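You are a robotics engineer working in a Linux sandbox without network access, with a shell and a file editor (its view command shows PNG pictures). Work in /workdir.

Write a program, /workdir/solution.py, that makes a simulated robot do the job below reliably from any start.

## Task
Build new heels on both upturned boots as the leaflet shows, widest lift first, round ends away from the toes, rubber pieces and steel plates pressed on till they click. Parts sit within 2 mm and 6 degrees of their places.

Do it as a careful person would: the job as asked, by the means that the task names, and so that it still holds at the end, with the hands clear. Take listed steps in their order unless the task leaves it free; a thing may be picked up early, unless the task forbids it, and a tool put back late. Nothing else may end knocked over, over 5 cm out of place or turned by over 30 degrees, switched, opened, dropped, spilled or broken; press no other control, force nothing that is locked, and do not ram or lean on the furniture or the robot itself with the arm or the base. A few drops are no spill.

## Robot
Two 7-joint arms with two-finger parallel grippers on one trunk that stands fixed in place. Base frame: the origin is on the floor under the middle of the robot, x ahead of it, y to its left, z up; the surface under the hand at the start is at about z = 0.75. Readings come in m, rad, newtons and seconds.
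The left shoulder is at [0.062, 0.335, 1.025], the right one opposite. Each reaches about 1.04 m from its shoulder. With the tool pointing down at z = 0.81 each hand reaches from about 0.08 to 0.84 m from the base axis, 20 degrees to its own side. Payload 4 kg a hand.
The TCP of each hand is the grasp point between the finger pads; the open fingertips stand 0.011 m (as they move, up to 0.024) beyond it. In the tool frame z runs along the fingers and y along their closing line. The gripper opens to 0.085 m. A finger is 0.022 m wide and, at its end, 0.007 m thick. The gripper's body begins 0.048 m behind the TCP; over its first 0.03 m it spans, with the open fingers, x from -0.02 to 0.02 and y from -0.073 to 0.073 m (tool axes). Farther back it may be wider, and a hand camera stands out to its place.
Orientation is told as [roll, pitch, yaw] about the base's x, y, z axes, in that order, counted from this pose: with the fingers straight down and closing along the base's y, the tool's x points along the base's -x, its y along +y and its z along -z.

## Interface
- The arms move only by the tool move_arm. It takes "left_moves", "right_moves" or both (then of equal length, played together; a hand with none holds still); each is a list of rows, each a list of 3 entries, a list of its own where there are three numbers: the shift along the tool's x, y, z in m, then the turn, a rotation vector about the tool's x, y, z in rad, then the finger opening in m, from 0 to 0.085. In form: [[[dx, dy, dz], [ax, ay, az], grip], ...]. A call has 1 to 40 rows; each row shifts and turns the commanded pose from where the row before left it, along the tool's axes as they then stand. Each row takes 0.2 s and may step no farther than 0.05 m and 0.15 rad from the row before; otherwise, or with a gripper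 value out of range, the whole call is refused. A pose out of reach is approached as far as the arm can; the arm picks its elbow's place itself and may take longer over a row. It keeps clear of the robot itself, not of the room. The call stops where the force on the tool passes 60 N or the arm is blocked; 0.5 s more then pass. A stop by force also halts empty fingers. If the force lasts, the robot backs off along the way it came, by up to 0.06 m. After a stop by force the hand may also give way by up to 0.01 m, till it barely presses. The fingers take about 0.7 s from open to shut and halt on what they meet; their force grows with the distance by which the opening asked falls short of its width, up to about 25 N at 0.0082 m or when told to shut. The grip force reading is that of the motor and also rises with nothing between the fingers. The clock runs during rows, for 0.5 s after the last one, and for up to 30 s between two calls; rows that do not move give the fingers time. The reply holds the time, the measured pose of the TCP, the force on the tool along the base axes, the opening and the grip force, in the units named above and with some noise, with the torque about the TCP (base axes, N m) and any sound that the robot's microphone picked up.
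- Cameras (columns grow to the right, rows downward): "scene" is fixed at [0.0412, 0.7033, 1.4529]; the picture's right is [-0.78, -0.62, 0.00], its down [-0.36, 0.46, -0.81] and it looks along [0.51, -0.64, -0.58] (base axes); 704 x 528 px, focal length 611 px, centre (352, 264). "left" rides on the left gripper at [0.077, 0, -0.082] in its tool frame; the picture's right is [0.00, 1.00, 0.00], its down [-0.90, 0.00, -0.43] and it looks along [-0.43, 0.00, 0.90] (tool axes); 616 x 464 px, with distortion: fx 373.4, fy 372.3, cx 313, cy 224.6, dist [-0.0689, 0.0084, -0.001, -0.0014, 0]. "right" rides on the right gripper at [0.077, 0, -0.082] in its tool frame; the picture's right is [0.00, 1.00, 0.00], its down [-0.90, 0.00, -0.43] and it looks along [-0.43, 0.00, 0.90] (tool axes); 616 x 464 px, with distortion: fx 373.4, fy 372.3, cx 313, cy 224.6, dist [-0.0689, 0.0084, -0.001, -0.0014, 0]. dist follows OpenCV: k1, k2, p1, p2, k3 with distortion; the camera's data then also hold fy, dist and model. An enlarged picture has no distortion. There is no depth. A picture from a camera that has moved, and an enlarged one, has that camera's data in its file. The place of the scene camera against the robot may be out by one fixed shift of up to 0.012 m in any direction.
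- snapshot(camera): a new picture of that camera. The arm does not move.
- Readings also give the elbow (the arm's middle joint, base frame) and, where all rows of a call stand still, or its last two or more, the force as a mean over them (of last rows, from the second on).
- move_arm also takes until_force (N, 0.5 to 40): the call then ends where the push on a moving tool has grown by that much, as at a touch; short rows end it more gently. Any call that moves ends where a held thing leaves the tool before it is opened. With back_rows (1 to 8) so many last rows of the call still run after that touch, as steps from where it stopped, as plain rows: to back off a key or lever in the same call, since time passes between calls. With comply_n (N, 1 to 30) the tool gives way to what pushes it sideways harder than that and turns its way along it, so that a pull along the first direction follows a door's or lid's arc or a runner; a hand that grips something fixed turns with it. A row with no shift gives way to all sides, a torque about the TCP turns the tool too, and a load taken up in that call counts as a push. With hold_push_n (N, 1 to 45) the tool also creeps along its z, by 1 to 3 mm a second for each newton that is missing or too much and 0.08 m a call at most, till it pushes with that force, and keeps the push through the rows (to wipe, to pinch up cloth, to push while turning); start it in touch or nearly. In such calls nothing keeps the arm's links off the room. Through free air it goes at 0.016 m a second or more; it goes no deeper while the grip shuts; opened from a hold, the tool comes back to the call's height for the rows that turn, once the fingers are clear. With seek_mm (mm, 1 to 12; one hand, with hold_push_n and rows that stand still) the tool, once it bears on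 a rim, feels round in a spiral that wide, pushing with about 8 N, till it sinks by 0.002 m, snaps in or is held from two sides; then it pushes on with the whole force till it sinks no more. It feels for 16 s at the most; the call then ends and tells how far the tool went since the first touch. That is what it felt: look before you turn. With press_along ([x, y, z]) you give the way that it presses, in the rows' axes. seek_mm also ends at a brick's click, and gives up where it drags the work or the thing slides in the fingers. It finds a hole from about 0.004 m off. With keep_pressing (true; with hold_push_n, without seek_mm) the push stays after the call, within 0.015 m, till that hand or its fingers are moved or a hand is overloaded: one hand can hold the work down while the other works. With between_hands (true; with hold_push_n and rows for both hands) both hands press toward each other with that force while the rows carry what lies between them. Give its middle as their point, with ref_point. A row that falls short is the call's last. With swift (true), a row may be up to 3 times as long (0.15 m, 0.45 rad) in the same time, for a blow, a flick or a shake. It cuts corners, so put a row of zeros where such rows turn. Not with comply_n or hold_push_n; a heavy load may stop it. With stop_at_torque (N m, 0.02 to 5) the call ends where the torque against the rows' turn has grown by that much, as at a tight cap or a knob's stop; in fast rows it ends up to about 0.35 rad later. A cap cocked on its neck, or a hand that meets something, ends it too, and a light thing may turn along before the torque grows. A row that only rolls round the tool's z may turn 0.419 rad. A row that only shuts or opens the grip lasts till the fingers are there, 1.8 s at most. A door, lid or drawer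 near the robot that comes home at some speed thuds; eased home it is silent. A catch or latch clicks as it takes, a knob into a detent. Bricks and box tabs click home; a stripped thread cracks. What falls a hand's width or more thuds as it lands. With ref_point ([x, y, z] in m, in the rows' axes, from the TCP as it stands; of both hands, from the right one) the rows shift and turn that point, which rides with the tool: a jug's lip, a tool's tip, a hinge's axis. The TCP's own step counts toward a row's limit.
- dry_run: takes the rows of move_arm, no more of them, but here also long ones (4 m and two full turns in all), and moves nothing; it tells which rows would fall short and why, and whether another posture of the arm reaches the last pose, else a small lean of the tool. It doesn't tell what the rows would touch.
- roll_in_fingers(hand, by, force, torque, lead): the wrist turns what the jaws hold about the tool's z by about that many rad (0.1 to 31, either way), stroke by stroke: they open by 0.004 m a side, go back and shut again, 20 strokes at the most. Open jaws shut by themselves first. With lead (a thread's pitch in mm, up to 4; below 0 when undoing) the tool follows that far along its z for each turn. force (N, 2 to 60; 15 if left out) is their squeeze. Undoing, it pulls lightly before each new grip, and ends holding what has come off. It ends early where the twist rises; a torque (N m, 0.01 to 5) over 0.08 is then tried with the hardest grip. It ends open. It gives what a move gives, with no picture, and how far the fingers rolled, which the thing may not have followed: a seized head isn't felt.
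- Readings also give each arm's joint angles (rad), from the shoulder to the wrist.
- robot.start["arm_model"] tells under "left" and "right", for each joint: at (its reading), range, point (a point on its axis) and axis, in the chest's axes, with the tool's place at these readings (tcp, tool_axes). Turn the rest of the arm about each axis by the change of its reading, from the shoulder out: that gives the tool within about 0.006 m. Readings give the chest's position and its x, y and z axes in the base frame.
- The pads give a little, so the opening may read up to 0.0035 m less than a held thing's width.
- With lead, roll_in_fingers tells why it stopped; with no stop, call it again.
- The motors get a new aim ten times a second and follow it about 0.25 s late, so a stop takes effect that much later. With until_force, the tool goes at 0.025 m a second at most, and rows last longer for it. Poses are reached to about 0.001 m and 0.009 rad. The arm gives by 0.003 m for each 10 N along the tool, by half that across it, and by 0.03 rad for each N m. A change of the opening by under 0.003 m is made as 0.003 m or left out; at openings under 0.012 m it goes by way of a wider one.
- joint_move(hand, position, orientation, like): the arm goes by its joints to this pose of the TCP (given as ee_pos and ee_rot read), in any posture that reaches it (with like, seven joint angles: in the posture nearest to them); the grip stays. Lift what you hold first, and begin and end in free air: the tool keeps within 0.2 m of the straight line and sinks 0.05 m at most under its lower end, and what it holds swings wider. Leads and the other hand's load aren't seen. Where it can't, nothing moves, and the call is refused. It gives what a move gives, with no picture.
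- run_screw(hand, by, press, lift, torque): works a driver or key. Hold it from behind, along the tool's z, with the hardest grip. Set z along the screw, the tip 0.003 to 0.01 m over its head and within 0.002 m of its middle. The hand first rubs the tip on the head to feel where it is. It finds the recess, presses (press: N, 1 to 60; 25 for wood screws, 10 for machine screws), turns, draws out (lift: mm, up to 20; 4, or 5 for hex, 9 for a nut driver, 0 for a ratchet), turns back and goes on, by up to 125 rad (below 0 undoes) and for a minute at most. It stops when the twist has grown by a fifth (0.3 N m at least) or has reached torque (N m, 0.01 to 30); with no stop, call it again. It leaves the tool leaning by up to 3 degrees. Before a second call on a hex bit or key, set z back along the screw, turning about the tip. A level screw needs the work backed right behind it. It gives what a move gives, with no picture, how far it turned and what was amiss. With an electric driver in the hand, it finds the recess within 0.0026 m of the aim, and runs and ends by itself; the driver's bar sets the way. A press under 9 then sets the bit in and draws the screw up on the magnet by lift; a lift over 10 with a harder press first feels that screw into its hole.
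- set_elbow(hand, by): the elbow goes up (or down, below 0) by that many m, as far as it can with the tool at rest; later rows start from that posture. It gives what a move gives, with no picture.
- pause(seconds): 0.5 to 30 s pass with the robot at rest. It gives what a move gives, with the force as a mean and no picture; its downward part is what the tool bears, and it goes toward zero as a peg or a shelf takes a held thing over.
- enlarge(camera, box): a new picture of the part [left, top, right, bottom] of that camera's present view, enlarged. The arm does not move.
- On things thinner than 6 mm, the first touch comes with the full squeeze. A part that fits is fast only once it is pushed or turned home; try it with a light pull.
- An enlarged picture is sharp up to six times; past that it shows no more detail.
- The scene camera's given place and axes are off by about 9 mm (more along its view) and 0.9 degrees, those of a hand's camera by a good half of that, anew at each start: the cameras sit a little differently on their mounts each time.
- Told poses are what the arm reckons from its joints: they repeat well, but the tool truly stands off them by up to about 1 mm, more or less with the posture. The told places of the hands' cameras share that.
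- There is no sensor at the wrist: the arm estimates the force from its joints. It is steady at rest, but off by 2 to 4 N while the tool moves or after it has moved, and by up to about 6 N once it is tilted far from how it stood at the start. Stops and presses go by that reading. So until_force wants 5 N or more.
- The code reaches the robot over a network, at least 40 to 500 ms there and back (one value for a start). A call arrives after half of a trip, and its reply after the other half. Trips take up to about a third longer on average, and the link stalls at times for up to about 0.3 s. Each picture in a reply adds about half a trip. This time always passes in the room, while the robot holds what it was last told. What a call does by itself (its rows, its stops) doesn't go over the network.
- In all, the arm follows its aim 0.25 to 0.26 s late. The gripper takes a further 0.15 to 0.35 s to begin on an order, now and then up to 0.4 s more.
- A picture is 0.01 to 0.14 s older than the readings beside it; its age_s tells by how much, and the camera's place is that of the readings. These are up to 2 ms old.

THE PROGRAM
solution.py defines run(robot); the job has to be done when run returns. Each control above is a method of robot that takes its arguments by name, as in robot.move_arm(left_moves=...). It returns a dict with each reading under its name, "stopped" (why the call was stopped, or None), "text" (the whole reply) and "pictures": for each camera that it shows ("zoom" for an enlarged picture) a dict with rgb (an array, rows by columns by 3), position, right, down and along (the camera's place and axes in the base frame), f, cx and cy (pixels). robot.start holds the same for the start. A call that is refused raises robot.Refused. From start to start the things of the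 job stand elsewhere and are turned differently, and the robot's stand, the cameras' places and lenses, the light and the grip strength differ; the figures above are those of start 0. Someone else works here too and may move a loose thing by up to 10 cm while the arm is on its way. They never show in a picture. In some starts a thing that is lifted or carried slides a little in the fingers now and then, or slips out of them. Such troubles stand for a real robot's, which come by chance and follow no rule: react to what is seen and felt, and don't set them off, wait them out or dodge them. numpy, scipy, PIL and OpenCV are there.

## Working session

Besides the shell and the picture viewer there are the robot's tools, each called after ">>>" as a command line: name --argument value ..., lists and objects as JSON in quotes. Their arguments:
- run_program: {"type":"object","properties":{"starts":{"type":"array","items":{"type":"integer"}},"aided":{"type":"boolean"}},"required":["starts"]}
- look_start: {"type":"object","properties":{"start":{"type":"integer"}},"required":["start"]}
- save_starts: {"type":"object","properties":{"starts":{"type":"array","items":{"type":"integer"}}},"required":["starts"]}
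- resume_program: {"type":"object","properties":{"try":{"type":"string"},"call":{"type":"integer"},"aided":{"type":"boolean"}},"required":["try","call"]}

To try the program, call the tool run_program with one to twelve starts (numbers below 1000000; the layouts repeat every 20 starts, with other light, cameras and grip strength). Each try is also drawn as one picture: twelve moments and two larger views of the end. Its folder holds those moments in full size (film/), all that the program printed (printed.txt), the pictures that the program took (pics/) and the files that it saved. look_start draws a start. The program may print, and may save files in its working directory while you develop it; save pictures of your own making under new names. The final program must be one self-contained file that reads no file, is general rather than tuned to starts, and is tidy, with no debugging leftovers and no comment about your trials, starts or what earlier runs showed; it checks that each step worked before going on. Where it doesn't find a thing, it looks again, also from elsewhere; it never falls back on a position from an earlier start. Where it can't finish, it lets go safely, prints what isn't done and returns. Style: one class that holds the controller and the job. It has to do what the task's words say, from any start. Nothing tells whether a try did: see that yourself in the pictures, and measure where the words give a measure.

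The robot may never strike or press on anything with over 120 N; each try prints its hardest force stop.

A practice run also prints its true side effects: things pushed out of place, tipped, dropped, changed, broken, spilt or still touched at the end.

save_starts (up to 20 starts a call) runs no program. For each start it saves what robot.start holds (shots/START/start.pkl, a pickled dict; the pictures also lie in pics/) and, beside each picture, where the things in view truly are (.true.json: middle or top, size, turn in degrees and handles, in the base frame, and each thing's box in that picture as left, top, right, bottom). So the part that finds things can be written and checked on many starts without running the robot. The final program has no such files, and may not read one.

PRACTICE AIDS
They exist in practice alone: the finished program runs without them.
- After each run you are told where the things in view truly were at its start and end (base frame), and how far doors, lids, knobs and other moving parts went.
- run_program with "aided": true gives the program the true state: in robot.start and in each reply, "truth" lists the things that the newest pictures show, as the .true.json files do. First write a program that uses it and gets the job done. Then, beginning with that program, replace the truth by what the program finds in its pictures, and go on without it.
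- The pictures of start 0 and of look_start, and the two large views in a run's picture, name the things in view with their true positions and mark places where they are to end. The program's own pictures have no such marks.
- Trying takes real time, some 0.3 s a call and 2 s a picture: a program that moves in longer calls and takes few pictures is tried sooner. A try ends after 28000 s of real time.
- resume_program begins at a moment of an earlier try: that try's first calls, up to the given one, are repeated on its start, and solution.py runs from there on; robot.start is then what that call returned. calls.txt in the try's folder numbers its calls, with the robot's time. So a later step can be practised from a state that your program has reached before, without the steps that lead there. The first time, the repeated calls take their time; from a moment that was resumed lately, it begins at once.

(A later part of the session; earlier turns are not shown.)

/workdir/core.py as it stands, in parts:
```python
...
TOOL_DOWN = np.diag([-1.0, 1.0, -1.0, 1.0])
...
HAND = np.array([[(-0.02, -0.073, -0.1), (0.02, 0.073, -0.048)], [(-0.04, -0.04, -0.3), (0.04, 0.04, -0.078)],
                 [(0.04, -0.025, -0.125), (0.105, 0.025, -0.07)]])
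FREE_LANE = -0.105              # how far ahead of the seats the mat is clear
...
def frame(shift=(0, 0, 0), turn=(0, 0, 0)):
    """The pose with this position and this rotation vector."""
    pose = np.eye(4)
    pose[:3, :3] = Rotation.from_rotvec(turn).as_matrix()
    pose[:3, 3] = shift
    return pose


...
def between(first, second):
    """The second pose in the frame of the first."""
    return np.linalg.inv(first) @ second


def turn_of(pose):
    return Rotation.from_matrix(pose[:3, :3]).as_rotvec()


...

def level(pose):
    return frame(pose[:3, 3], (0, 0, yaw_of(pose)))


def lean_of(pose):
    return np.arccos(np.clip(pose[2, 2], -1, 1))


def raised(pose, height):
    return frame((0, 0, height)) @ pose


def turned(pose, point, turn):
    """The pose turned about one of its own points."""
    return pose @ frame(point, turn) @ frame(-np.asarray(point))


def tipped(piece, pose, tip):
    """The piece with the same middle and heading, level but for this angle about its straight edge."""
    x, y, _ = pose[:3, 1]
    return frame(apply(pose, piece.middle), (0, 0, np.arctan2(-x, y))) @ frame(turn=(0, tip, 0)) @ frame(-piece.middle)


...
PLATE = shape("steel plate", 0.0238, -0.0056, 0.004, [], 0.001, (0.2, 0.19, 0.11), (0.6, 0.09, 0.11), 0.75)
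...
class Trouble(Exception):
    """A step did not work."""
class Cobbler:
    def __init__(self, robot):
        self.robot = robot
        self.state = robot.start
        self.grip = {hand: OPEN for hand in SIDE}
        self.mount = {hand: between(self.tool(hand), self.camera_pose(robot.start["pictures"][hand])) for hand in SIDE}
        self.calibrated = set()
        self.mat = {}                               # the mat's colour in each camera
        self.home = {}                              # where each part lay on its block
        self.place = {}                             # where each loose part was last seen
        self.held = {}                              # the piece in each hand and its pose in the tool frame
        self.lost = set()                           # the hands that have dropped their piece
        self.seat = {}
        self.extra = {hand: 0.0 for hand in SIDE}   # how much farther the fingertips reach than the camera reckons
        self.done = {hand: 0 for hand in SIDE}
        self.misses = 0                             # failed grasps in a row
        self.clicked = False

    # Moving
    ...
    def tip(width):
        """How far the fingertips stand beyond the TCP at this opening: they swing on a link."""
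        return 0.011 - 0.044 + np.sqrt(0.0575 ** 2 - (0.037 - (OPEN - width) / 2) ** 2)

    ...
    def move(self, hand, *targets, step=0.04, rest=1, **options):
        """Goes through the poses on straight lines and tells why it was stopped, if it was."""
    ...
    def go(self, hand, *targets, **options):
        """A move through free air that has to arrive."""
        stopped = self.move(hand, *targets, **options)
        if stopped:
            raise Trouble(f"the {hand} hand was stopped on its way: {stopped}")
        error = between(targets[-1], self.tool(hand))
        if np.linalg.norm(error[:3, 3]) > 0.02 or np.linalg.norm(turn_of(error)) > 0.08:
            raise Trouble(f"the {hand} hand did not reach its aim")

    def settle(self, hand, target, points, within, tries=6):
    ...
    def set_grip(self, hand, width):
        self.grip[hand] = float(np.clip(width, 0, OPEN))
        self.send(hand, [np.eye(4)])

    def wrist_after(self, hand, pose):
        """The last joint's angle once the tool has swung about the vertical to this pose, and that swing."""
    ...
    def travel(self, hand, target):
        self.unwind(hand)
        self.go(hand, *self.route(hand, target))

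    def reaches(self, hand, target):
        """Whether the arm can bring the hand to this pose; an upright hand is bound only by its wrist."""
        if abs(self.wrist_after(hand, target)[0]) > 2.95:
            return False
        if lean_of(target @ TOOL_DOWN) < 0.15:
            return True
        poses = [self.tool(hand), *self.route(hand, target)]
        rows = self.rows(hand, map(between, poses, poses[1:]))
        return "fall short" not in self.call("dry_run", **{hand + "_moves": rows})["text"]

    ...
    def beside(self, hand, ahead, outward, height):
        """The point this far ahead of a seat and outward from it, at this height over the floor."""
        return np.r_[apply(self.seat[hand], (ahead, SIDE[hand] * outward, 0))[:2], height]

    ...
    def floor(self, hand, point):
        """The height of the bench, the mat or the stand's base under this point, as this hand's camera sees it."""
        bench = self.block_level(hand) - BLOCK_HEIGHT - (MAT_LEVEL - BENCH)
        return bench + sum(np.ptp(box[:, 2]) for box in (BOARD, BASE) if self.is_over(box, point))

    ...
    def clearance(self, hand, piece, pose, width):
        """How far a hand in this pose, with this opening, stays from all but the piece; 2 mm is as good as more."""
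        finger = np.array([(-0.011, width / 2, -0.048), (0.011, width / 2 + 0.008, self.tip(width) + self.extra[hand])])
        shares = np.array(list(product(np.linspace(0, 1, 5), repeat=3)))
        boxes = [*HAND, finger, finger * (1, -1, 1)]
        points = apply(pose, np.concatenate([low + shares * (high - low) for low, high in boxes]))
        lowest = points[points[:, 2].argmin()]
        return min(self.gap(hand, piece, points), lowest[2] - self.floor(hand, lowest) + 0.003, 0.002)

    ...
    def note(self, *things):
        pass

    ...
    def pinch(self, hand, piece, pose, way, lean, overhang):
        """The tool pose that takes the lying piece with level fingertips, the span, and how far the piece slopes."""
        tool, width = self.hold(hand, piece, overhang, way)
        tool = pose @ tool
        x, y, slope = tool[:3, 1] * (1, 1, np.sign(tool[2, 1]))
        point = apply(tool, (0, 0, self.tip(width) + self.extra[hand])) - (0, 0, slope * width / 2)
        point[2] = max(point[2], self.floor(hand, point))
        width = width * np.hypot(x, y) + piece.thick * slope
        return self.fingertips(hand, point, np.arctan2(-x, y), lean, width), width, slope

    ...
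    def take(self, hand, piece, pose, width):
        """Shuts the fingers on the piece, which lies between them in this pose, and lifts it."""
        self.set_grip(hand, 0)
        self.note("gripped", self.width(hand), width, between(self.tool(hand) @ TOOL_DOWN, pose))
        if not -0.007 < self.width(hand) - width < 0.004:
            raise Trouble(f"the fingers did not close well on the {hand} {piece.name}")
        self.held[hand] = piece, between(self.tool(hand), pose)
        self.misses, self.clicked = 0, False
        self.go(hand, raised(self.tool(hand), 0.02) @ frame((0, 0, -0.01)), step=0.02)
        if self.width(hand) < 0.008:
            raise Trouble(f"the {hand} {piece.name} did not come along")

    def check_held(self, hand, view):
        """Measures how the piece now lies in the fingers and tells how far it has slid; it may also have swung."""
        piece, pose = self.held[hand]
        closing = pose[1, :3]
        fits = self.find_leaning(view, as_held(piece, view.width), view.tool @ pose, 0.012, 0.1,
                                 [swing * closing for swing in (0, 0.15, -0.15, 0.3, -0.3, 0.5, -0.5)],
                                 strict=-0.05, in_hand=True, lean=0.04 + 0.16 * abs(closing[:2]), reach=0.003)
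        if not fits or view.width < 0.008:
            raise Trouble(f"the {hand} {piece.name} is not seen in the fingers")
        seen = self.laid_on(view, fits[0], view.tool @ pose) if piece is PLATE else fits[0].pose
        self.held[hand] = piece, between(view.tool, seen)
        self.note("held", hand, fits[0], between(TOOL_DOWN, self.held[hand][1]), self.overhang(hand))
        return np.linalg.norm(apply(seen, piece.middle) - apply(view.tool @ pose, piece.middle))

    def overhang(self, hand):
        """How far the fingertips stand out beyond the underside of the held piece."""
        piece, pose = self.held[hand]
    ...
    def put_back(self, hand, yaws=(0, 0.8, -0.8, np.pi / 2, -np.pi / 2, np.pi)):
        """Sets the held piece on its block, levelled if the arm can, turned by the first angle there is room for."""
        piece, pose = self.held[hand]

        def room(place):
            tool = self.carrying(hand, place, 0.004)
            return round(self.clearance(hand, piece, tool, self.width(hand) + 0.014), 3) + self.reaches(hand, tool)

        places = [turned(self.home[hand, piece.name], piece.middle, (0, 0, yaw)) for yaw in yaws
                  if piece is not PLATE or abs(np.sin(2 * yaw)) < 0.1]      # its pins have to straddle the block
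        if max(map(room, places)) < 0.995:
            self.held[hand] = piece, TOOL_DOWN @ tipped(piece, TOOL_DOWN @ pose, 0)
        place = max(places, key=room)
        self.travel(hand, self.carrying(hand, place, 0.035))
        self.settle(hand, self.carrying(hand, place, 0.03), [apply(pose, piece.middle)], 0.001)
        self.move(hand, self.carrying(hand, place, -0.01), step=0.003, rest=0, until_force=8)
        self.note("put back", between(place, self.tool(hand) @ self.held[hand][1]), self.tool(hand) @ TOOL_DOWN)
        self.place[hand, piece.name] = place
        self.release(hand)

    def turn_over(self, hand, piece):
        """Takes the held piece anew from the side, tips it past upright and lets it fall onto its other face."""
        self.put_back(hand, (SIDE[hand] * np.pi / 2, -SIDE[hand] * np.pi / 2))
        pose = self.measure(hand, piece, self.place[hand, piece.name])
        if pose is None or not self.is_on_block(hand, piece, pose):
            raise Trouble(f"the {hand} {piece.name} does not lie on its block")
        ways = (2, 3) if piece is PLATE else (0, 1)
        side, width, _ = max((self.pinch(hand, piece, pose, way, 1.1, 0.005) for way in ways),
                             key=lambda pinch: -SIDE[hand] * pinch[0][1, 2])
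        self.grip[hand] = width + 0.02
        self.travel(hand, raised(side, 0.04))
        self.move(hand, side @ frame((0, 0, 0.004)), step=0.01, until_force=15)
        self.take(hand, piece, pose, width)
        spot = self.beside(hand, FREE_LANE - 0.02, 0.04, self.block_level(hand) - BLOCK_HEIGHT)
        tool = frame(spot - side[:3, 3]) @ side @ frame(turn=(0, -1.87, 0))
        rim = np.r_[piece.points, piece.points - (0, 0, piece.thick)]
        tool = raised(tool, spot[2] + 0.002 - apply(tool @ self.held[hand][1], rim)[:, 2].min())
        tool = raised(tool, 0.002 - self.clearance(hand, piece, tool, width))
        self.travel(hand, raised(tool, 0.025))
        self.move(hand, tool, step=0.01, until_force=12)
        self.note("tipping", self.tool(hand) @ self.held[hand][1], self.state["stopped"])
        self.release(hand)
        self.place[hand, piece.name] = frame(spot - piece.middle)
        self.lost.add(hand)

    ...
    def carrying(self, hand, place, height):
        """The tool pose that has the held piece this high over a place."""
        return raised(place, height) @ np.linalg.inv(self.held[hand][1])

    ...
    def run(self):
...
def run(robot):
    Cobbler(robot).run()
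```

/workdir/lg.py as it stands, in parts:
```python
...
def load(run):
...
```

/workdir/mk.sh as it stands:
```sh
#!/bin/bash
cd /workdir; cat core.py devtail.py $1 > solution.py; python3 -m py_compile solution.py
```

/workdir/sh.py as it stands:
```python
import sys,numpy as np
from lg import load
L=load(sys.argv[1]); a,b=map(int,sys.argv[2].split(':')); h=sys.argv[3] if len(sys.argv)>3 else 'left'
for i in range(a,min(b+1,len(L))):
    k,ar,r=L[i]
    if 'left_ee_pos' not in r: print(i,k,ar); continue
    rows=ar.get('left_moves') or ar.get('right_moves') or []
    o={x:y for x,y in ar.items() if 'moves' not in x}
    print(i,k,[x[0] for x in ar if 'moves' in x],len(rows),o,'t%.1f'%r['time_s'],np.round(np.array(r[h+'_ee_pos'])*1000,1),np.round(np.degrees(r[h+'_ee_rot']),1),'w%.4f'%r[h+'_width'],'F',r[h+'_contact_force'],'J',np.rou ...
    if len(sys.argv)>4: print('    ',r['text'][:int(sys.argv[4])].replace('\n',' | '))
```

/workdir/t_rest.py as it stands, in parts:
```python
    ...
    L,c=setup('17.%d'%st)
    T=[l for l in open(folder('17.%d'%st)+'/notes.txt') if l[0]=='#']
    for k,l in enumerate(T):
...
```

```bash
cd /workdir && ls runs | tr '\n' ' '; cat > t_clutter.py <<'E'
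import pickle,glob,numpy as np,os
seen={}
for d in sorted(glob.glob('runs/01[6-9]_start*')):
    if not os.path.exists(d+'/log.pkl'): continue
    s=int(d.split('start')[1])%20
    f=open(d+'/log.pkl','rb'); T=seen.setdefault(s,{})
    for n in range(400):
        try: k,a,r=pickle.load(f)
        except Exception: break
        for t in r.get('truth') or []: T.setdefault(t['name'],t)
for s,T in sorted(seen.items()):
    if 'boot last stand' not in T: continue
    S=np.array(T['boot last stand']['centre']); out=[]
    for t in T.values():
        c=np.array(t.get('centre',t.get('top'))); top=t.get('foot_top_z',[0,c[2]])[1]
        if top>0.83 and not t['name'].startswith('boot '):
            out.append('%s x%.2f y%.2f top%.2f %s'%(t['name'][:16],c[0]-S[0]+0.096,c[1]-S[1],top,np.round(t.get('size',[0,0])[:2],2).tolist()))
    print(s,np.round(S[:2],2),' | '.join(out))
E
python3 t_clutter.py
```

```text
002_start1 003_start0 004_start0 005_start0 006_start0 007_start0 008_start0 009_start0 010_start0 011_start0 011_start1 012_start0 013_start1 013_start10 013_start2 013_start3 013_start4 013_start5 013_start6 013_start7 013_start8 013_start9 014_start10 014_start11 014_start12 014_start13 014_start14 014_start15 014_start16 014_start17 014_start18 014_start19 014_start5 014_start8 015_start1029 015_start1130 015_start120 015_start1231 015_start221 015_start322 015_start423 015_start524 015_start625 015_start726 015_start827 015_start928 016_start0 016_start1 016_start12 016_start2 016_start3 016_start4 016_start7 016_start9 017_start13 017_start4 017_start5001 017_start5002 017_start5003 017_start5006 017_start5007 017_start5012 017_start9 018_start3 019_start5001 019_start5002 019_start5003 019_start5104 019_start5105 019_start5108 019_start5109 019_start5110 0 [0.56 0.02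] left black boot x0.31 y-0.46 top0.92 [0.29, 0.1]
1 [0.66 0.02] left black boot x0.31 y-0.46 top0.92 [0.29, 0.1]
2 [0.56 0.12] left black boot x0.31 y-0.46 top0.92 [0.29, 0.1]
3 [ 0.66 -0.04] left black boot x0.31 y-0.46 top0.92 [0.29, 0.1]
4 [0.56 0.06] left black boot x0.31 y-0.46 top0.92 [0.29, 0.1]
5 [0.66 0.02] left black boot x0.31 y-0.46 top0.92 [0.29, 0.1]
6 [0.66 0.02] left black boot x0.31 y-0.46 top0.92 [0.29, 0.1]
7 [0.51 0.02] left black boot x0.31 y-0.46 top0.92 [0.29, 0.1]
8 [0.66 0.02] 
9 [0.61 0.12] left black boot x0.31 y-0.46 top0.92 [0.29, 0.1]
10 [0.56 0.12] 
12 [0.66 0.06] left black boot x0.31 y-0.46 top0.92 [0.29, 0.1]
13 [ 0.61 -0.04] left black boot x0.31 y-0.46 top0.92 [0.29, 0.1]
```

```bash
cd /workdir && grep -H "tipping" runs/01[79]_start*/notes.txt | cut -c1-170; cat > t_tip.py <<'E'
import glob,re,subprocess
for d in sorted(glob.glob('runs/019_start*')):
    hand=None
    for l in open(d+'/notes.txt'):
        m=re.match(r'#\d+ ===== (left|right)',l)
        if m: hand=m[1]
        m=re.match(r'#(\d+) tipping',l)
        if m:
            n=int(m[1]); print(d,hand)
            o=subprocess.run(['python3','sh.py','19.'+d.split('start')[1],f'{n-5}:{n}',hand],capture_output=True,text=True).stdout
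            for x in o.splitlines(): print('   ',re.sub(r"\{'hand.*\}",'',x)[:170])
E
python3 t_tip.py
```

```text
runs/017_start5003/notes.txt:#652 tipping <441.0 80.9 769.4 | -179.7 67.0 89.2> None
runs/017_start5006/notes.txt:#720 tipping <441.0 -101.3 768.4 | 179.1 73.0 -91.9> None
runs/017_start5007/notes.txt:#632 tipping <292.2 127.7 783.5 | -179.9 -72.8 -91.5> None
runs/019_start5003/notes.txt:#584 tipping <442.5 80.9 770.8 | 179.0 72.4 88.6> None
runs/019_start5003/notes.txt:#727 tipping <442.7 -145.3 784.7 | 178.8 -72.6 91.8> None
runs/019_start5104/notes.txt:#536 tipping <341.7 180.3 769.5 | 179.9 72.3 89.9> None
runs/019_start5104/notes.txt:#651 tipping <342.4 177.0 783.9 | -179.8 -72.7 -89.3> None
runs/019_start5105/notes.txt:#552 tipping <442.1 129.5 769.7 | 179.6 73.0 88.7> None
runs/019_start5108/notes.txt:#593 tipping <441.7 126.9 784.1 | -179.4 -72.7 -91.0> None
runs/019_start5108/notes.txt:#674 tipping <442.2 131.3 769.1 | -179.7 72.9 89.9> None
runs/019_start5109/notes.txt:#476 tipping <390.8 226.6 786.2 | 179.3 -73.2 -89.2> None
runs/019_start5003 left
    579 move_arm ['l'] 1 {} t971.1 [646.  199.  782.4] [-0.7 63.2 88.7] w0.0461 F [0.6, -0.1, -2.6] J [-0.64  1.49 -0.98  1.15 -0.06  1.03  1.89] None None
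    580 move_arm ['l'] 3 {} t972.5 [646.2 207.9 806.3] [-0.7 63.2 88.7] w0.0461 F [1.2, 1.4, -3.2] J [-0.66  1.45 -1.    1.16 -0.07  1.06  1.87] None None
    581 move_arm ['l'] 12 {} t975.7 [ 645.8  207.1 1069.9] [-0.6 63.2 88.7] w0.0461 F [0.9, -0.1, -1.2] J [-0.65  1.06 -1.11  1.04 -0.21  1.33  1.56] None None
    582 joint_move [] 0  t977.5 [ 645.5  206.3 1070.1] [-0.6 63.2 88.7] w0.0461 F [0.0, 0.0, -2.9] J [-0.56  0.94 -0.74  1.05 -0.53  1.4   1.74] None None
    583 move_arm ['l'] 23 {} t983.2 [442.4  68.5 806.3] [  0.2 -44.   89.2] w0.0461 F [3.3, 0.5, -0.2] J [0.9  1.06 0.   1.2  0.46 1.53 0.51] None None
    584 move_arm ['l'] 4 {'until_force': 12} t985.2 [441.8  68.  782.4] [ -0.3 -44.4  89.5] w0.0461 F [0.0, 1.7, 4.4] J [0.9  1.1  0.   1.2  0.46 1.5  0.49] None None
runs/019_start5003 right
    722 move_arm ['r'] 17 {} t1229.8 [ 648.3 -291.3  823.7] [ -0.2  63.1 -89.3] w0.0672 F [-1.1, 1.2, -0.2] J [-0.7   1.4  -0.85  1.01 -0.19  1.29  1.97] None None
    723 move_arm ['r'] 6 {'until_force': 15} t1232.5 [ 647.6 -286.7  781.3] [ -0.1  63.  -89.2] w0.0672 F [-0.5, 0.5, 0.2] J [-0.68  1.46 -0.84  1.   -0.18  1.26  2.01] None 
    724 move_arm ['r'] 1 {} t1234.5 [ 647.6 -286.7  781.6] [ -0.1  63.  -89.2] w0.0461 F [-0.5, 0.4, 0.2] J [-0.68  1.46 -0.84  1.   -0.18  1.26  2.01] None None
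    725 move_arm ['r'] 3 {} t1235.9 [ 647.8 -296.   806.3] [  0.   63.  -89.1] w0.0461 F [-0.5, -0.4, -2.6] J [-0.7   1.43 -0.84  1.   -0.18  1.29  1.99] None None
    726 move_arm ['r'] 25 {} t1241.7 [ 441.9 -136.9  811.6] [ -0.4 -43.9 -89. ] w0.0461 F [-1.2, 0.2, 0.3] J [ 0.63  1.   -0.35  1.43  0.73  1.51  0.32] None None
    727 move_arm ['r'] 4 {'until_force': 12} t1243.7 [ 442.3 -136.4  786.2] [  0.4 -44.4 -89.6] w0.0461 F [-0.4, -0.3, -0.1] J [ 0.64  1.04 -0.33  1.43  0.74  1.47  0.29] Non
runs/019_start5104 left
    531 move_arm ['l'] 1 {} t760.9 [546.9 297.7 781.4] [ 0.2 63.2 90.1] w0.0459 F [-0.5, 0.8, 1.7] J [-0.97  1.48 -1.05  1.43  0.1   1.03  1.9 ] None None
    532 move_arm ['l'] 3 {} t762.1 [546.6 307.2 806.4] [ 0.  63.  90.1] w0.0459 F [-1.0, 0.7, 1.0] J [-0.99  1.44 -1.07  1.43  0.08  1.07  1.88] None None
    533 move_arm ['l'] 12 {} t765.0 [ 546.6  306.7 1070.5] [ 0.1 63.  90. ] w0.0459 F [-0.9, -0.5, -0.5] J [-1.02  1.04 -1.27  1.32 -0.14  1.36  1.6 ] None None
    534 joint_move [] 0  t766.7 [ 547.1  306.5 1070.7] [ 0.6 62.9 90.3] w0.0459 F [-1.1, 0.9, 0.7] J [-0.93  0.88 -0.93  1.31 -0.41  1.43  1.82] None None
    535 move_arm ['l'] 23 {} t771.9 [341.8 166.9 805.4] [ -0.3 -43.8  90.3] w0.0453 F [-0.2, 0.4, 0.8] J [ 0.56  0.96 -0.6   1.76  0.78  1.45 -0.03] None None
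    536 move_arm ['l'] 4 {'until_force': 12} t773.7 [341.8 167.2 782.3] [  0.1 -44.5  90.1] w0.0453 F [0.2, 0.3, 6.0] J [ 0.57  1.01 -0.57  1.75  0.8   1.42 -0.05] None None
runs/019_start5104 left
    646 move_arm ['l'] 1 {} t973.4 [546.2 316.7 781.5] [-0.5 63.  90. ] w0.0459 F [0.4, -0.3, 0.2] J [-0.98  1.46 -1.    1.41  0.04  1.06  1.96] None None
    647 move_arm ['l'] 3 {} t974.6 [546.3 325.2 805.5] [-0.5 63.  90.1] w0.0459 F [-1.6, 0.2, 0.0] J [-1.    1.42 -1.01  1.4   0.03  1.1   1.94] None None
    648 move_arm ['l'] 12 {} t977.6 [ 546.9  325.2 1070.2] [-0.5 63.1 90. ] w0.0459 F [-1.8, 0.8, -0.2] J [-1.03  1.02 -1.21  1.29 -0.18  1.4   1.65] None None
    649 joint_move [] 0  t979.1 [ 547.   325.1 1070.6] [-0.5 63.1 89.5] w0.0459 F [0.4, 1.5, -0.1] J [-0.95  0.9  -0.93  1.29 -0.4   1.46  1.83] None None
    650 move_arm ['l'] 23 {} t984.3 [342.1 166.1 810.7] [ -0.2 -44.   91.3] w0.0456 F [-0.2, -0.1, 1.6] J [ 0.55  0.96 -0.6   1.74  0.77  1.47 -0.03] None None
    651 move_arm ['l'] 4 {'until_force': 12} t986.0 [342.2 167.  786.7] [  0.3 -44.3  90.5] w0.0456 F [0.5, 0.2, 2.7] J [ 0.56  1.   -0.58  1.74  0.8   1.44 -0.04] None None
runs/019_start5105 left
    547 move_arm ['l'] 1 {} t874.7 [648.7 247.9 781.3] [ 0.1 63.  89.2] w0.0459 F [-1.2, 1.3, 0.9] J [-0.66  1.47 -0.91  1.06 -0.13  1.16  1.96] None None
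    548 move_arm ['l'] 3 {} t876.1 [649.1 257.1 805.8] [ 0.1 63.  89.3] w0.0459 F [-0.8, 0.4, 1.0] J [-0.68  1.44 -0.92  1.06 -0.13  1.19  1.94] None None
    549 move_arm ['l'] 12 {} t879.2 [ 648.1  256.6 1069.8] [ 0.1 63.  89.3] w0.0459 F [-1.8, 0.9, 0.9] J [-0.67  1.06 -1.02  0.94 -0.26  1.46  1.62] None None
    550 joint_move [] 0  t880.5 [ 648.3  256.5 1069.8] [ 0.1 63.  89.3] w0.0459 F [-1.0, 0.8, 0.9] J [-0.64  1.02 -0.88  0.95 -0.38  1.48  1.68] None None
    551 move_arm ['l'] 23 {} t885.9 [441.5 116.7 805.7] [  0.  -44.   89.2] w0.0459 F [2.4, -0.9, 0.0] J [ 0.7   1.02 -0.28  1.37  0.68  1.5   0.35] None None
    552 move_arm ['l'] 4 {'until_force': 12} t887.8 [442.5 116.7 782.3] [  0.  -44.   89.2] w0.0459 F [2.7, -1.9, 5.7] J [ 0.7   1.06 -0.27  1.36  0.68  1.47  0.34] None None
runs/019_start5108 left
    588 move_arm ['l'] 17 {} t870.5 [645.1 272.2 823.1] [-0.2 62.9 89.6] w0.0664 F [3.9, 0.7, 4.4] J [-0.7   1.39 -0.88  1.08 -0.18  1.21  1.95] None None
    589 move_arm ['l'] 6 {'until_force': 15} t872.9 [644.8 268.5 781.4] [-0.2 62.9 89.5] w0.0664 F [3.8, -0.6, 4.8] J [-0.69  1.46 -0.87  1.06 -0.16  1.18  1.99] None None
    590 move_arm ['l'] 1 {} t874.8 [645.4 268.7 781.7] [ 0.2 63.1 89.6] w0.0459 F [2.0, -1.2, 4.3] J [-0.68  1.46 -0.87  1.05 -0.16  1.2   1.99] None None
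    591 move_arm ['l'] 3 {} t876.0 [645.2 277.5 806.2] [ 0.2 63.1 89.6] w0.0459 F [2.6, -2.3, 0.8] J [-0.7   1.42 -0.88  1.05 -0.17  1.23  1.97] None None
    592 move_arm ['l'] 25 {} t881.6 [441.4 117.8 810.6] [  0.  -44.2  89.7] w0.0459 F [1.5, 0.1, 3.0] J [ 0.66  1.03 -0.36  1.36  0.72  1.55  0.32] None None
    593 move_arm ['l'] 4 {'until_force': 12} t883.4 [442.  116.9 786.1] [  0.  -44.2  89.7] w0.0459 F [0.7, -0.1, 5.0] J [ 0.66  1.07 -0.35  1.36  0.73  1.51  0.3 ] None None
runs/019_start5108 left
    669 move_arm ['l'] 1 {} t990.8 [646.4 250.3 782.1] [ 0.3 63.  90.2] w0.0459 F [3.2, 0.7, 4.5] J [-0.76  1.64 -1.3   1.09  0.34  1.16  1.68] None None
    670 move_arm ['l'] 3 {} t992.0 [646.1 258.5 806.6] [ 0.3 63.  90.2] w0.0459 F [3.7, 0.7, 1.1] J [-0.77  1.6  -1.31  1.09  0.32  1.18  1.66] None None
    671 move_arm ['l'] 12 {} t995.0 [ 645.3  259.9 1069.6] [ 0.3 63.  90.2] w0.0459 F [3.1, -2.4, 1.8] J [-0.75  1.24 -1.48  0.97  0.17  1.43  1.36] None None
    672 joint_move [] 0  t997.3 [ 645.1  259.5 1069.3] [-0.1 63.  89.9] w0.0459 F [2.8, -3.0, 1.6] J [-0.66  1.01 -0.88  0.98 -0.39  1.46  1.69] None None
    673 move_arm ['l'] 23 {} t1002.5 [441.3 117.2 806.2] [  0.2 -44.   90. ] w0.0459 F [1.2, 0.1, 2.7] J [ 0.69  1.02 -0.28  1.36  0.66  1.51  0.35] None None
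    674 move_arm ['l'] 4 {'until_force': 12} t1004.3 [442.  117.5 782.3] [  0.1 -44.1  89.7] w0.0459 F [0.8, -0.4, 4.5] J [ 0.7   1.06 -0.27  1.36  0.68  1.48  0.34] None Non
runs/019_start5109 left
    471 move_arm ['l'] 30 {} t678.0 [499.5 414.9 822.2] [-0.4 63.  89.8] w0.0729 F [-0.4, 2.2, 1.7] J [-1.04  1.25 -0.71  1.36 -0.23  1.32  2.23] None None
    472 move_arm ['l'] 6 {'until_force': 15} t680.5 [499.8 411.2 780.7] [-0.2 62.9 90. ] w0.0729 F [-0.2, 2.2, 1.6] J [-1.03  1.33 -0.69  1.35 -0.2   1.28  2.27] None None
    473 move_arm ['l'] 1 {} t682.3 [499.8 411.4 780.9] [-0.2 62.9 90. ] w0.0481 F [-0.1, 2.1, 1.8] J [-1.03  1.33 -0.69  1.35 -0.2   1.28  2.27] None None
    474 move_arm ['l'] 3 {} t683.5 [499.7 420.9 805.2] [-0.3 62.9 89.9] w0.0481 F [-0.7, 1.6, -0.5] J [-1.04  1.29 -0.7   1.34 -0.21  1.32  2.25] None None
    475 move_arm ['l'] 25 {} t689.0 [390.5 217.2 830.1] [  0.1 -43.8  89.9] w0.0481 F [1.5, -1.5, 2.2] J [ 0.45  0.87 -0.51  1.78  0.81  1.42  0.15] None None
    476 move_arm ['l'] 4 {'until_force': 12} t690.9 [391.2 217.1 804.1] [  0.2 -43.9  89.9] w0.0481 F [-0.3, -0.5, 2.8] J [ 0.47  0.92 -0.48  1.78  0.83  1.38  0.12] None Non
```

```bash
cd /workdir && grep -v "Both heels" runs/01[345]_start*/printed.txt | cut -c1-160 | head -40; cp core.py core_v6.py
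```

```text
runs/013_start10/printed.txt:Trying again: the right hand did not reach its aim.
runs/013_start10/printed.txt:Trying again: the right hand did not reach its aim.
runs/013_start10/printed.txt:Trying again: the right hand did not reach its aim.
runs/013_start10/printed.txt:Trying again: the right hand did not reach its aim.
runs/013_start10/printed.txt:Trying again: the right hand did not reach its aim.
runs/013_start10/printed.txt:Trying again: the right hand did not reach its aim.
runs/013_start10/printed.txt:Trying again: the right hand did not reach its aim.
runs/013_start10/printed.txt:Trying again: the right hand did not reach its aim.
runs/013_start10/printed.txt:Stopped: the right wide lift could not be fitted.
runs/013_start10/printed.txt:Not done on the left boot: medium lift, narrow lift, rubber piece, steel plate
runs/013_start10/printed.txt:Not done on the right boot: wide lift, medium lift, narrow lift, rubber piece, steel plate
runs/013_start2/printed.txt:Trying again: the right hand was stopped on its way: stopped in row 9 (right hand): the held thing left the tool; the commanded pose
runs/013_start4/printed.txt:Trying again: the right narrow lift does not sit on the heel.
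runs/013_start4/printed.txt:Trying again: the right steel plate lies badly in the fingers.
runs/013_start4/printed.txt:Trying again: the right steel plate lies badly in the fingers.
runs/013_start5/printed.txt:Trying again: the left hand did not reach its aim.
runs/013_start5/printed.txt:Trying again: the left hand did not reach its aim.
runs/013_start5/printed.txt:Trying again: the left steel plate is no longer between the fingers.
runs/013_start5/printed.txt:Trying again: the left hand did not reach its aim.
runs/013_start5/printed.txt:Trying again: the left hand did not reach its aim.
runs/013_start5/printed.txt:Trying again: the left hand did not reach its aim.
runs/013_start5/printed.txt:Trying again: the left hand did not reach its aim.
runs/013_start5/printed.txt:Trying again: the left hand did not reach its aim.
runs/013_start5/printed.txt:Stopped: the left steel plate could not be fitted.
runs/013_start5/printed.txt:Not done on the left boot: steel plate
runs/013_start5/printed.txt:Not done on the right boot: steel plate
runs/013_start8/printed.txt:Trying again: the left steel plate does not sit on the heel.
runs/013_start8/printed.txt:Trying again: the fingers did not close well on the left steel plate.
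runs/013_start8/printed.txt:Trying again: the left hand did not reach its aim.
runs/013_start8/printed.txt:Trying again: the left hand did not reach its aim.
runs/013_start8/printed.txt:Trying again: the left steel plate is no longer between the fingers.
runs/013_start8/printed.txt:Trying again: the left steel plate is no longer between the fingers.
runs/013_start8/printed.txt:Trying again: the left steel plate is no longer between the fingers.
runs/013_start8/printed.txt:Trying again: the left hand did not reach its aim.
runs/013_start8/printed.txt:Stopped: the left steel plate could not be fitted.
runs/013_start8/printed.txt:Not done on the left boot: steel plate
runs/013_start8/printed.txt:Not done on the right boot: steel plate
runs/014_start17/printed.txt:Trying again: the left medium lift lies badly in the fingers.
runs/014_start8/printed.txt:Trying again: the left hand was stopped on its way: stopped in row 3 (left hand): the held thing left the tool; the commanded pose i
runs/015_start120/printed.txt:Trying again: the left wide lift is not seen in the fingers.
```

```bash
cd /workdir && python3 - <<'E'
s=open('core.py').read()
def rep(a,b):
    global s
    assert s.count(a)==1,(s.count(a),a)
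    s=s.replace(a,b)

rep('''        self.misses = 0                             # failed grasps in a row
''','''        self.misses = 0                             # failed grasps in a row
        self.unreached = []                         # the poses that the working hand has fallen short of
''')
rep('''        stopped = self.move(hand, *targets, **options)
        if stopped:
            raise Trouble(f"the {hand} hand was stopped on its way: {stopped}")
        error = between(targets[-1], self.tool(hand))
        if np.linalg.norm(error[:3, 3]) > 0.02 or np.linalg.norm(turn_of(error)) > 0.08:
            raise Trouble(f"the {hand} hand did not reach its aim")
''','''        stopped = self.move(hand, *targets, **options)
        if stopped or not is_near(targets[-1], self.tool(hand), 0.02, 0.08):
            self.unreached.append(targets[-1])
            raise Trouble(f"the {hand} hand did not reach its aim: {stopped or 'the arm fell short'}")
''')
rep('''def level(pose):''','''def is_near(first, second, shift, turn):
    step = between(first, second)
    return np.linalg.norm(step[:3, 3]) < shift and np.linalg.norm(turn_of(step)) < turn


def level(pose):''')
rep('''        """Whether the arm can bring the hand to this pose; an upright hand is bound only by its wrist."""
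        if abs(self.wrist_after(hand, target)[0]) > 2.95:
            return False
        if lean_of(target @ TOOL_DOWN) < 0.15:
            return True
''','''        """Whether the arm can bring the hand to this pose with the forearm high over the bench."""
        lean = lean_of(target @ TOOL_DOWN)
        if lean > 0.7 or abs(self.wrist_after(hand, target)[0]) > 2.95:
            return False
        if lean < 0.15:
            return True
        if any(is_near(pose, target, 0.13, 0.15) for pose in self.unreached):
            return False
''')
rep('''        finger = np.array([(-0.011, width / 2, -0.048), (0.011, width / 2 + 0.008, self.tip(width) + self.extra[hand])])
        shares = np.array(list(product(np.linspace(0, 1, 5), repeat=3)))
        boxes = [*HAND, finger, finger * (1, -1, 1)]
''','''        tip = self.tip(width) + self.extra[hand]
        boxes = [*HAND] + [np.array([(-0.011, side * width / 2, start), (0.011, side * (width / 2 + 0.008), tip)])
                           for side, start in product((1, -1), (-0.048, tip - 0.014))]
        shares = np.array(list(product(np.linspace(0, 1, 5), repeat=3)))
''')
rep('''        point[2] = max(point[2], self.floor(hand, point))
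''','''        if point[2] < self.floor(hand, point) + 0.003:
            point[2] = self.floor(hand, point)
''')
rep('''        self.set_grip(hand, 0)
        self.note("gripped", self.width(hand), width, between(self.tool(hand) @ TOOL_DOWN, pose))
        if not -0.007 < self.width(hand) - width < 0.004:
            raise Trouble(f"the fingers did not close well on the {hand} {piece.name}")
''','''        give = 0.004 if piece is PLATE else 0.007
        for opening in (width - give - 0.002, 0):   # in two stages: a finger that rides over the plate jams in its pins
            self.set_grip(hand, opening)
            self.note("gripped", self.width(hand), width, between(self.tool(hand) @ TOOL_DOWN, pose))
            if not -give < self.width(hand) - width < 0.004:
                raise Trouble(f"the fingers did not close well on the {hand} {piece.name}")
''')
rep('''        piece, pose = self.held[hand]

        def room(place):
            tool = self.carrying(hand, place, 0.004)
            return round(self.clearance(hand, piece, tool, self.width(hand) + 0.014), 3) + self.reaches(hand, tool)

        places = [turned(self.home[hand, piece.name], piece.middle, (0, 0, yaw)) for yaw in yaws
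                  if piece is not PLATE or abs(np.sin(2 * yaw)) < 0.1]      # its pins have to straddle the block
        if max(map(room, places)) < 0.995:
            self.held[hand] = piece, TOOL_DOWN @ tipped(piece, TOOL_DOWN @ pose, 0)
        place = max(places, key=room)
''','''        piece, pose = self.held[hand]
        hold, width = self.hold(hand, piece, piece.overhang)

        def merit(place):
            tool = self.carrying(hand, place, 0.004)
            fits = self.clearance(hand, piece, tool, self.width(hand) + 0.014) > -0.001 and self.reaches(hand, tool)
            return fits, self.clearance(hand, piece, place @ hold, width + 0.02) > 0 and self.reaches(hand, place @ hold)

        places = [turned(self.home[hand, piece.name], piece.middle, (0, 0, yaw)) for yaw in yaws
                  if piece is not PLATE or abs(np.sin(2 * yaw)) < 0.1]      # its pins have to straddle the block
        if not any(merit(place)[0] for place in places):
            self.held[hand] = piece, TOOL_DOWN @ tipped(piece, TOOL_DOWN @ pose, 0)
        place = max(places, key=merit)
''')
rep('''        """Sets the held piece on its block, levelled if the arm can, turned by the first angle there is room for."""''',
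'''        """Sets the held piece on its block, levelled if the arm can, turned so that it can be taken for fitting."""''')
rep('''        self.travel(hand, raised(tool, 0.025))
        self.move(hand, tool, step=0.01, until_force=12)
''','''        lane = frame(self.beside(hand, FREE_LANE - 0.02, 0.15, side[2, 3] + 0.07) - side[:3, 3]) @ side
        self.go(hand, raised(side, 0.07), lane, raised(tool, 0.06), raised(tool, 0.025))
        self.move(hand, tool, step=0.01, until_force=12)
''')
rep('''        self.misses, self.clicked = 0, False
        troubled = jammed = False
''','''        self.misses, self.clicked, self.unreached = 0, False, []
        troubled = jammed = False
''')
open('core.py','w').write(s)
E
grep -n "np.linalg.norm(turn_of\|between(pose, seen)\[:3" core.py
```

```text
68:    return np.linalg.norm(step[:3, 3]) < shift and np.linalg.norm(turn_of(step)) < turn
974:        if seen is None or np.linalg.norm(between(pose, seen)[:3, 3]) > 0.005:
1019:        if np.linalg.norm(turn_of(error)) > 0.3 or self.overhang(hand) > min(self.entry(hand) - 0.0018, 0.012):
```

```bash
cd /workdir && ./mk.sh x_drop2.py && grep -n "^RESUME" solution.py
```

```text
1313:RESUME = None
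```

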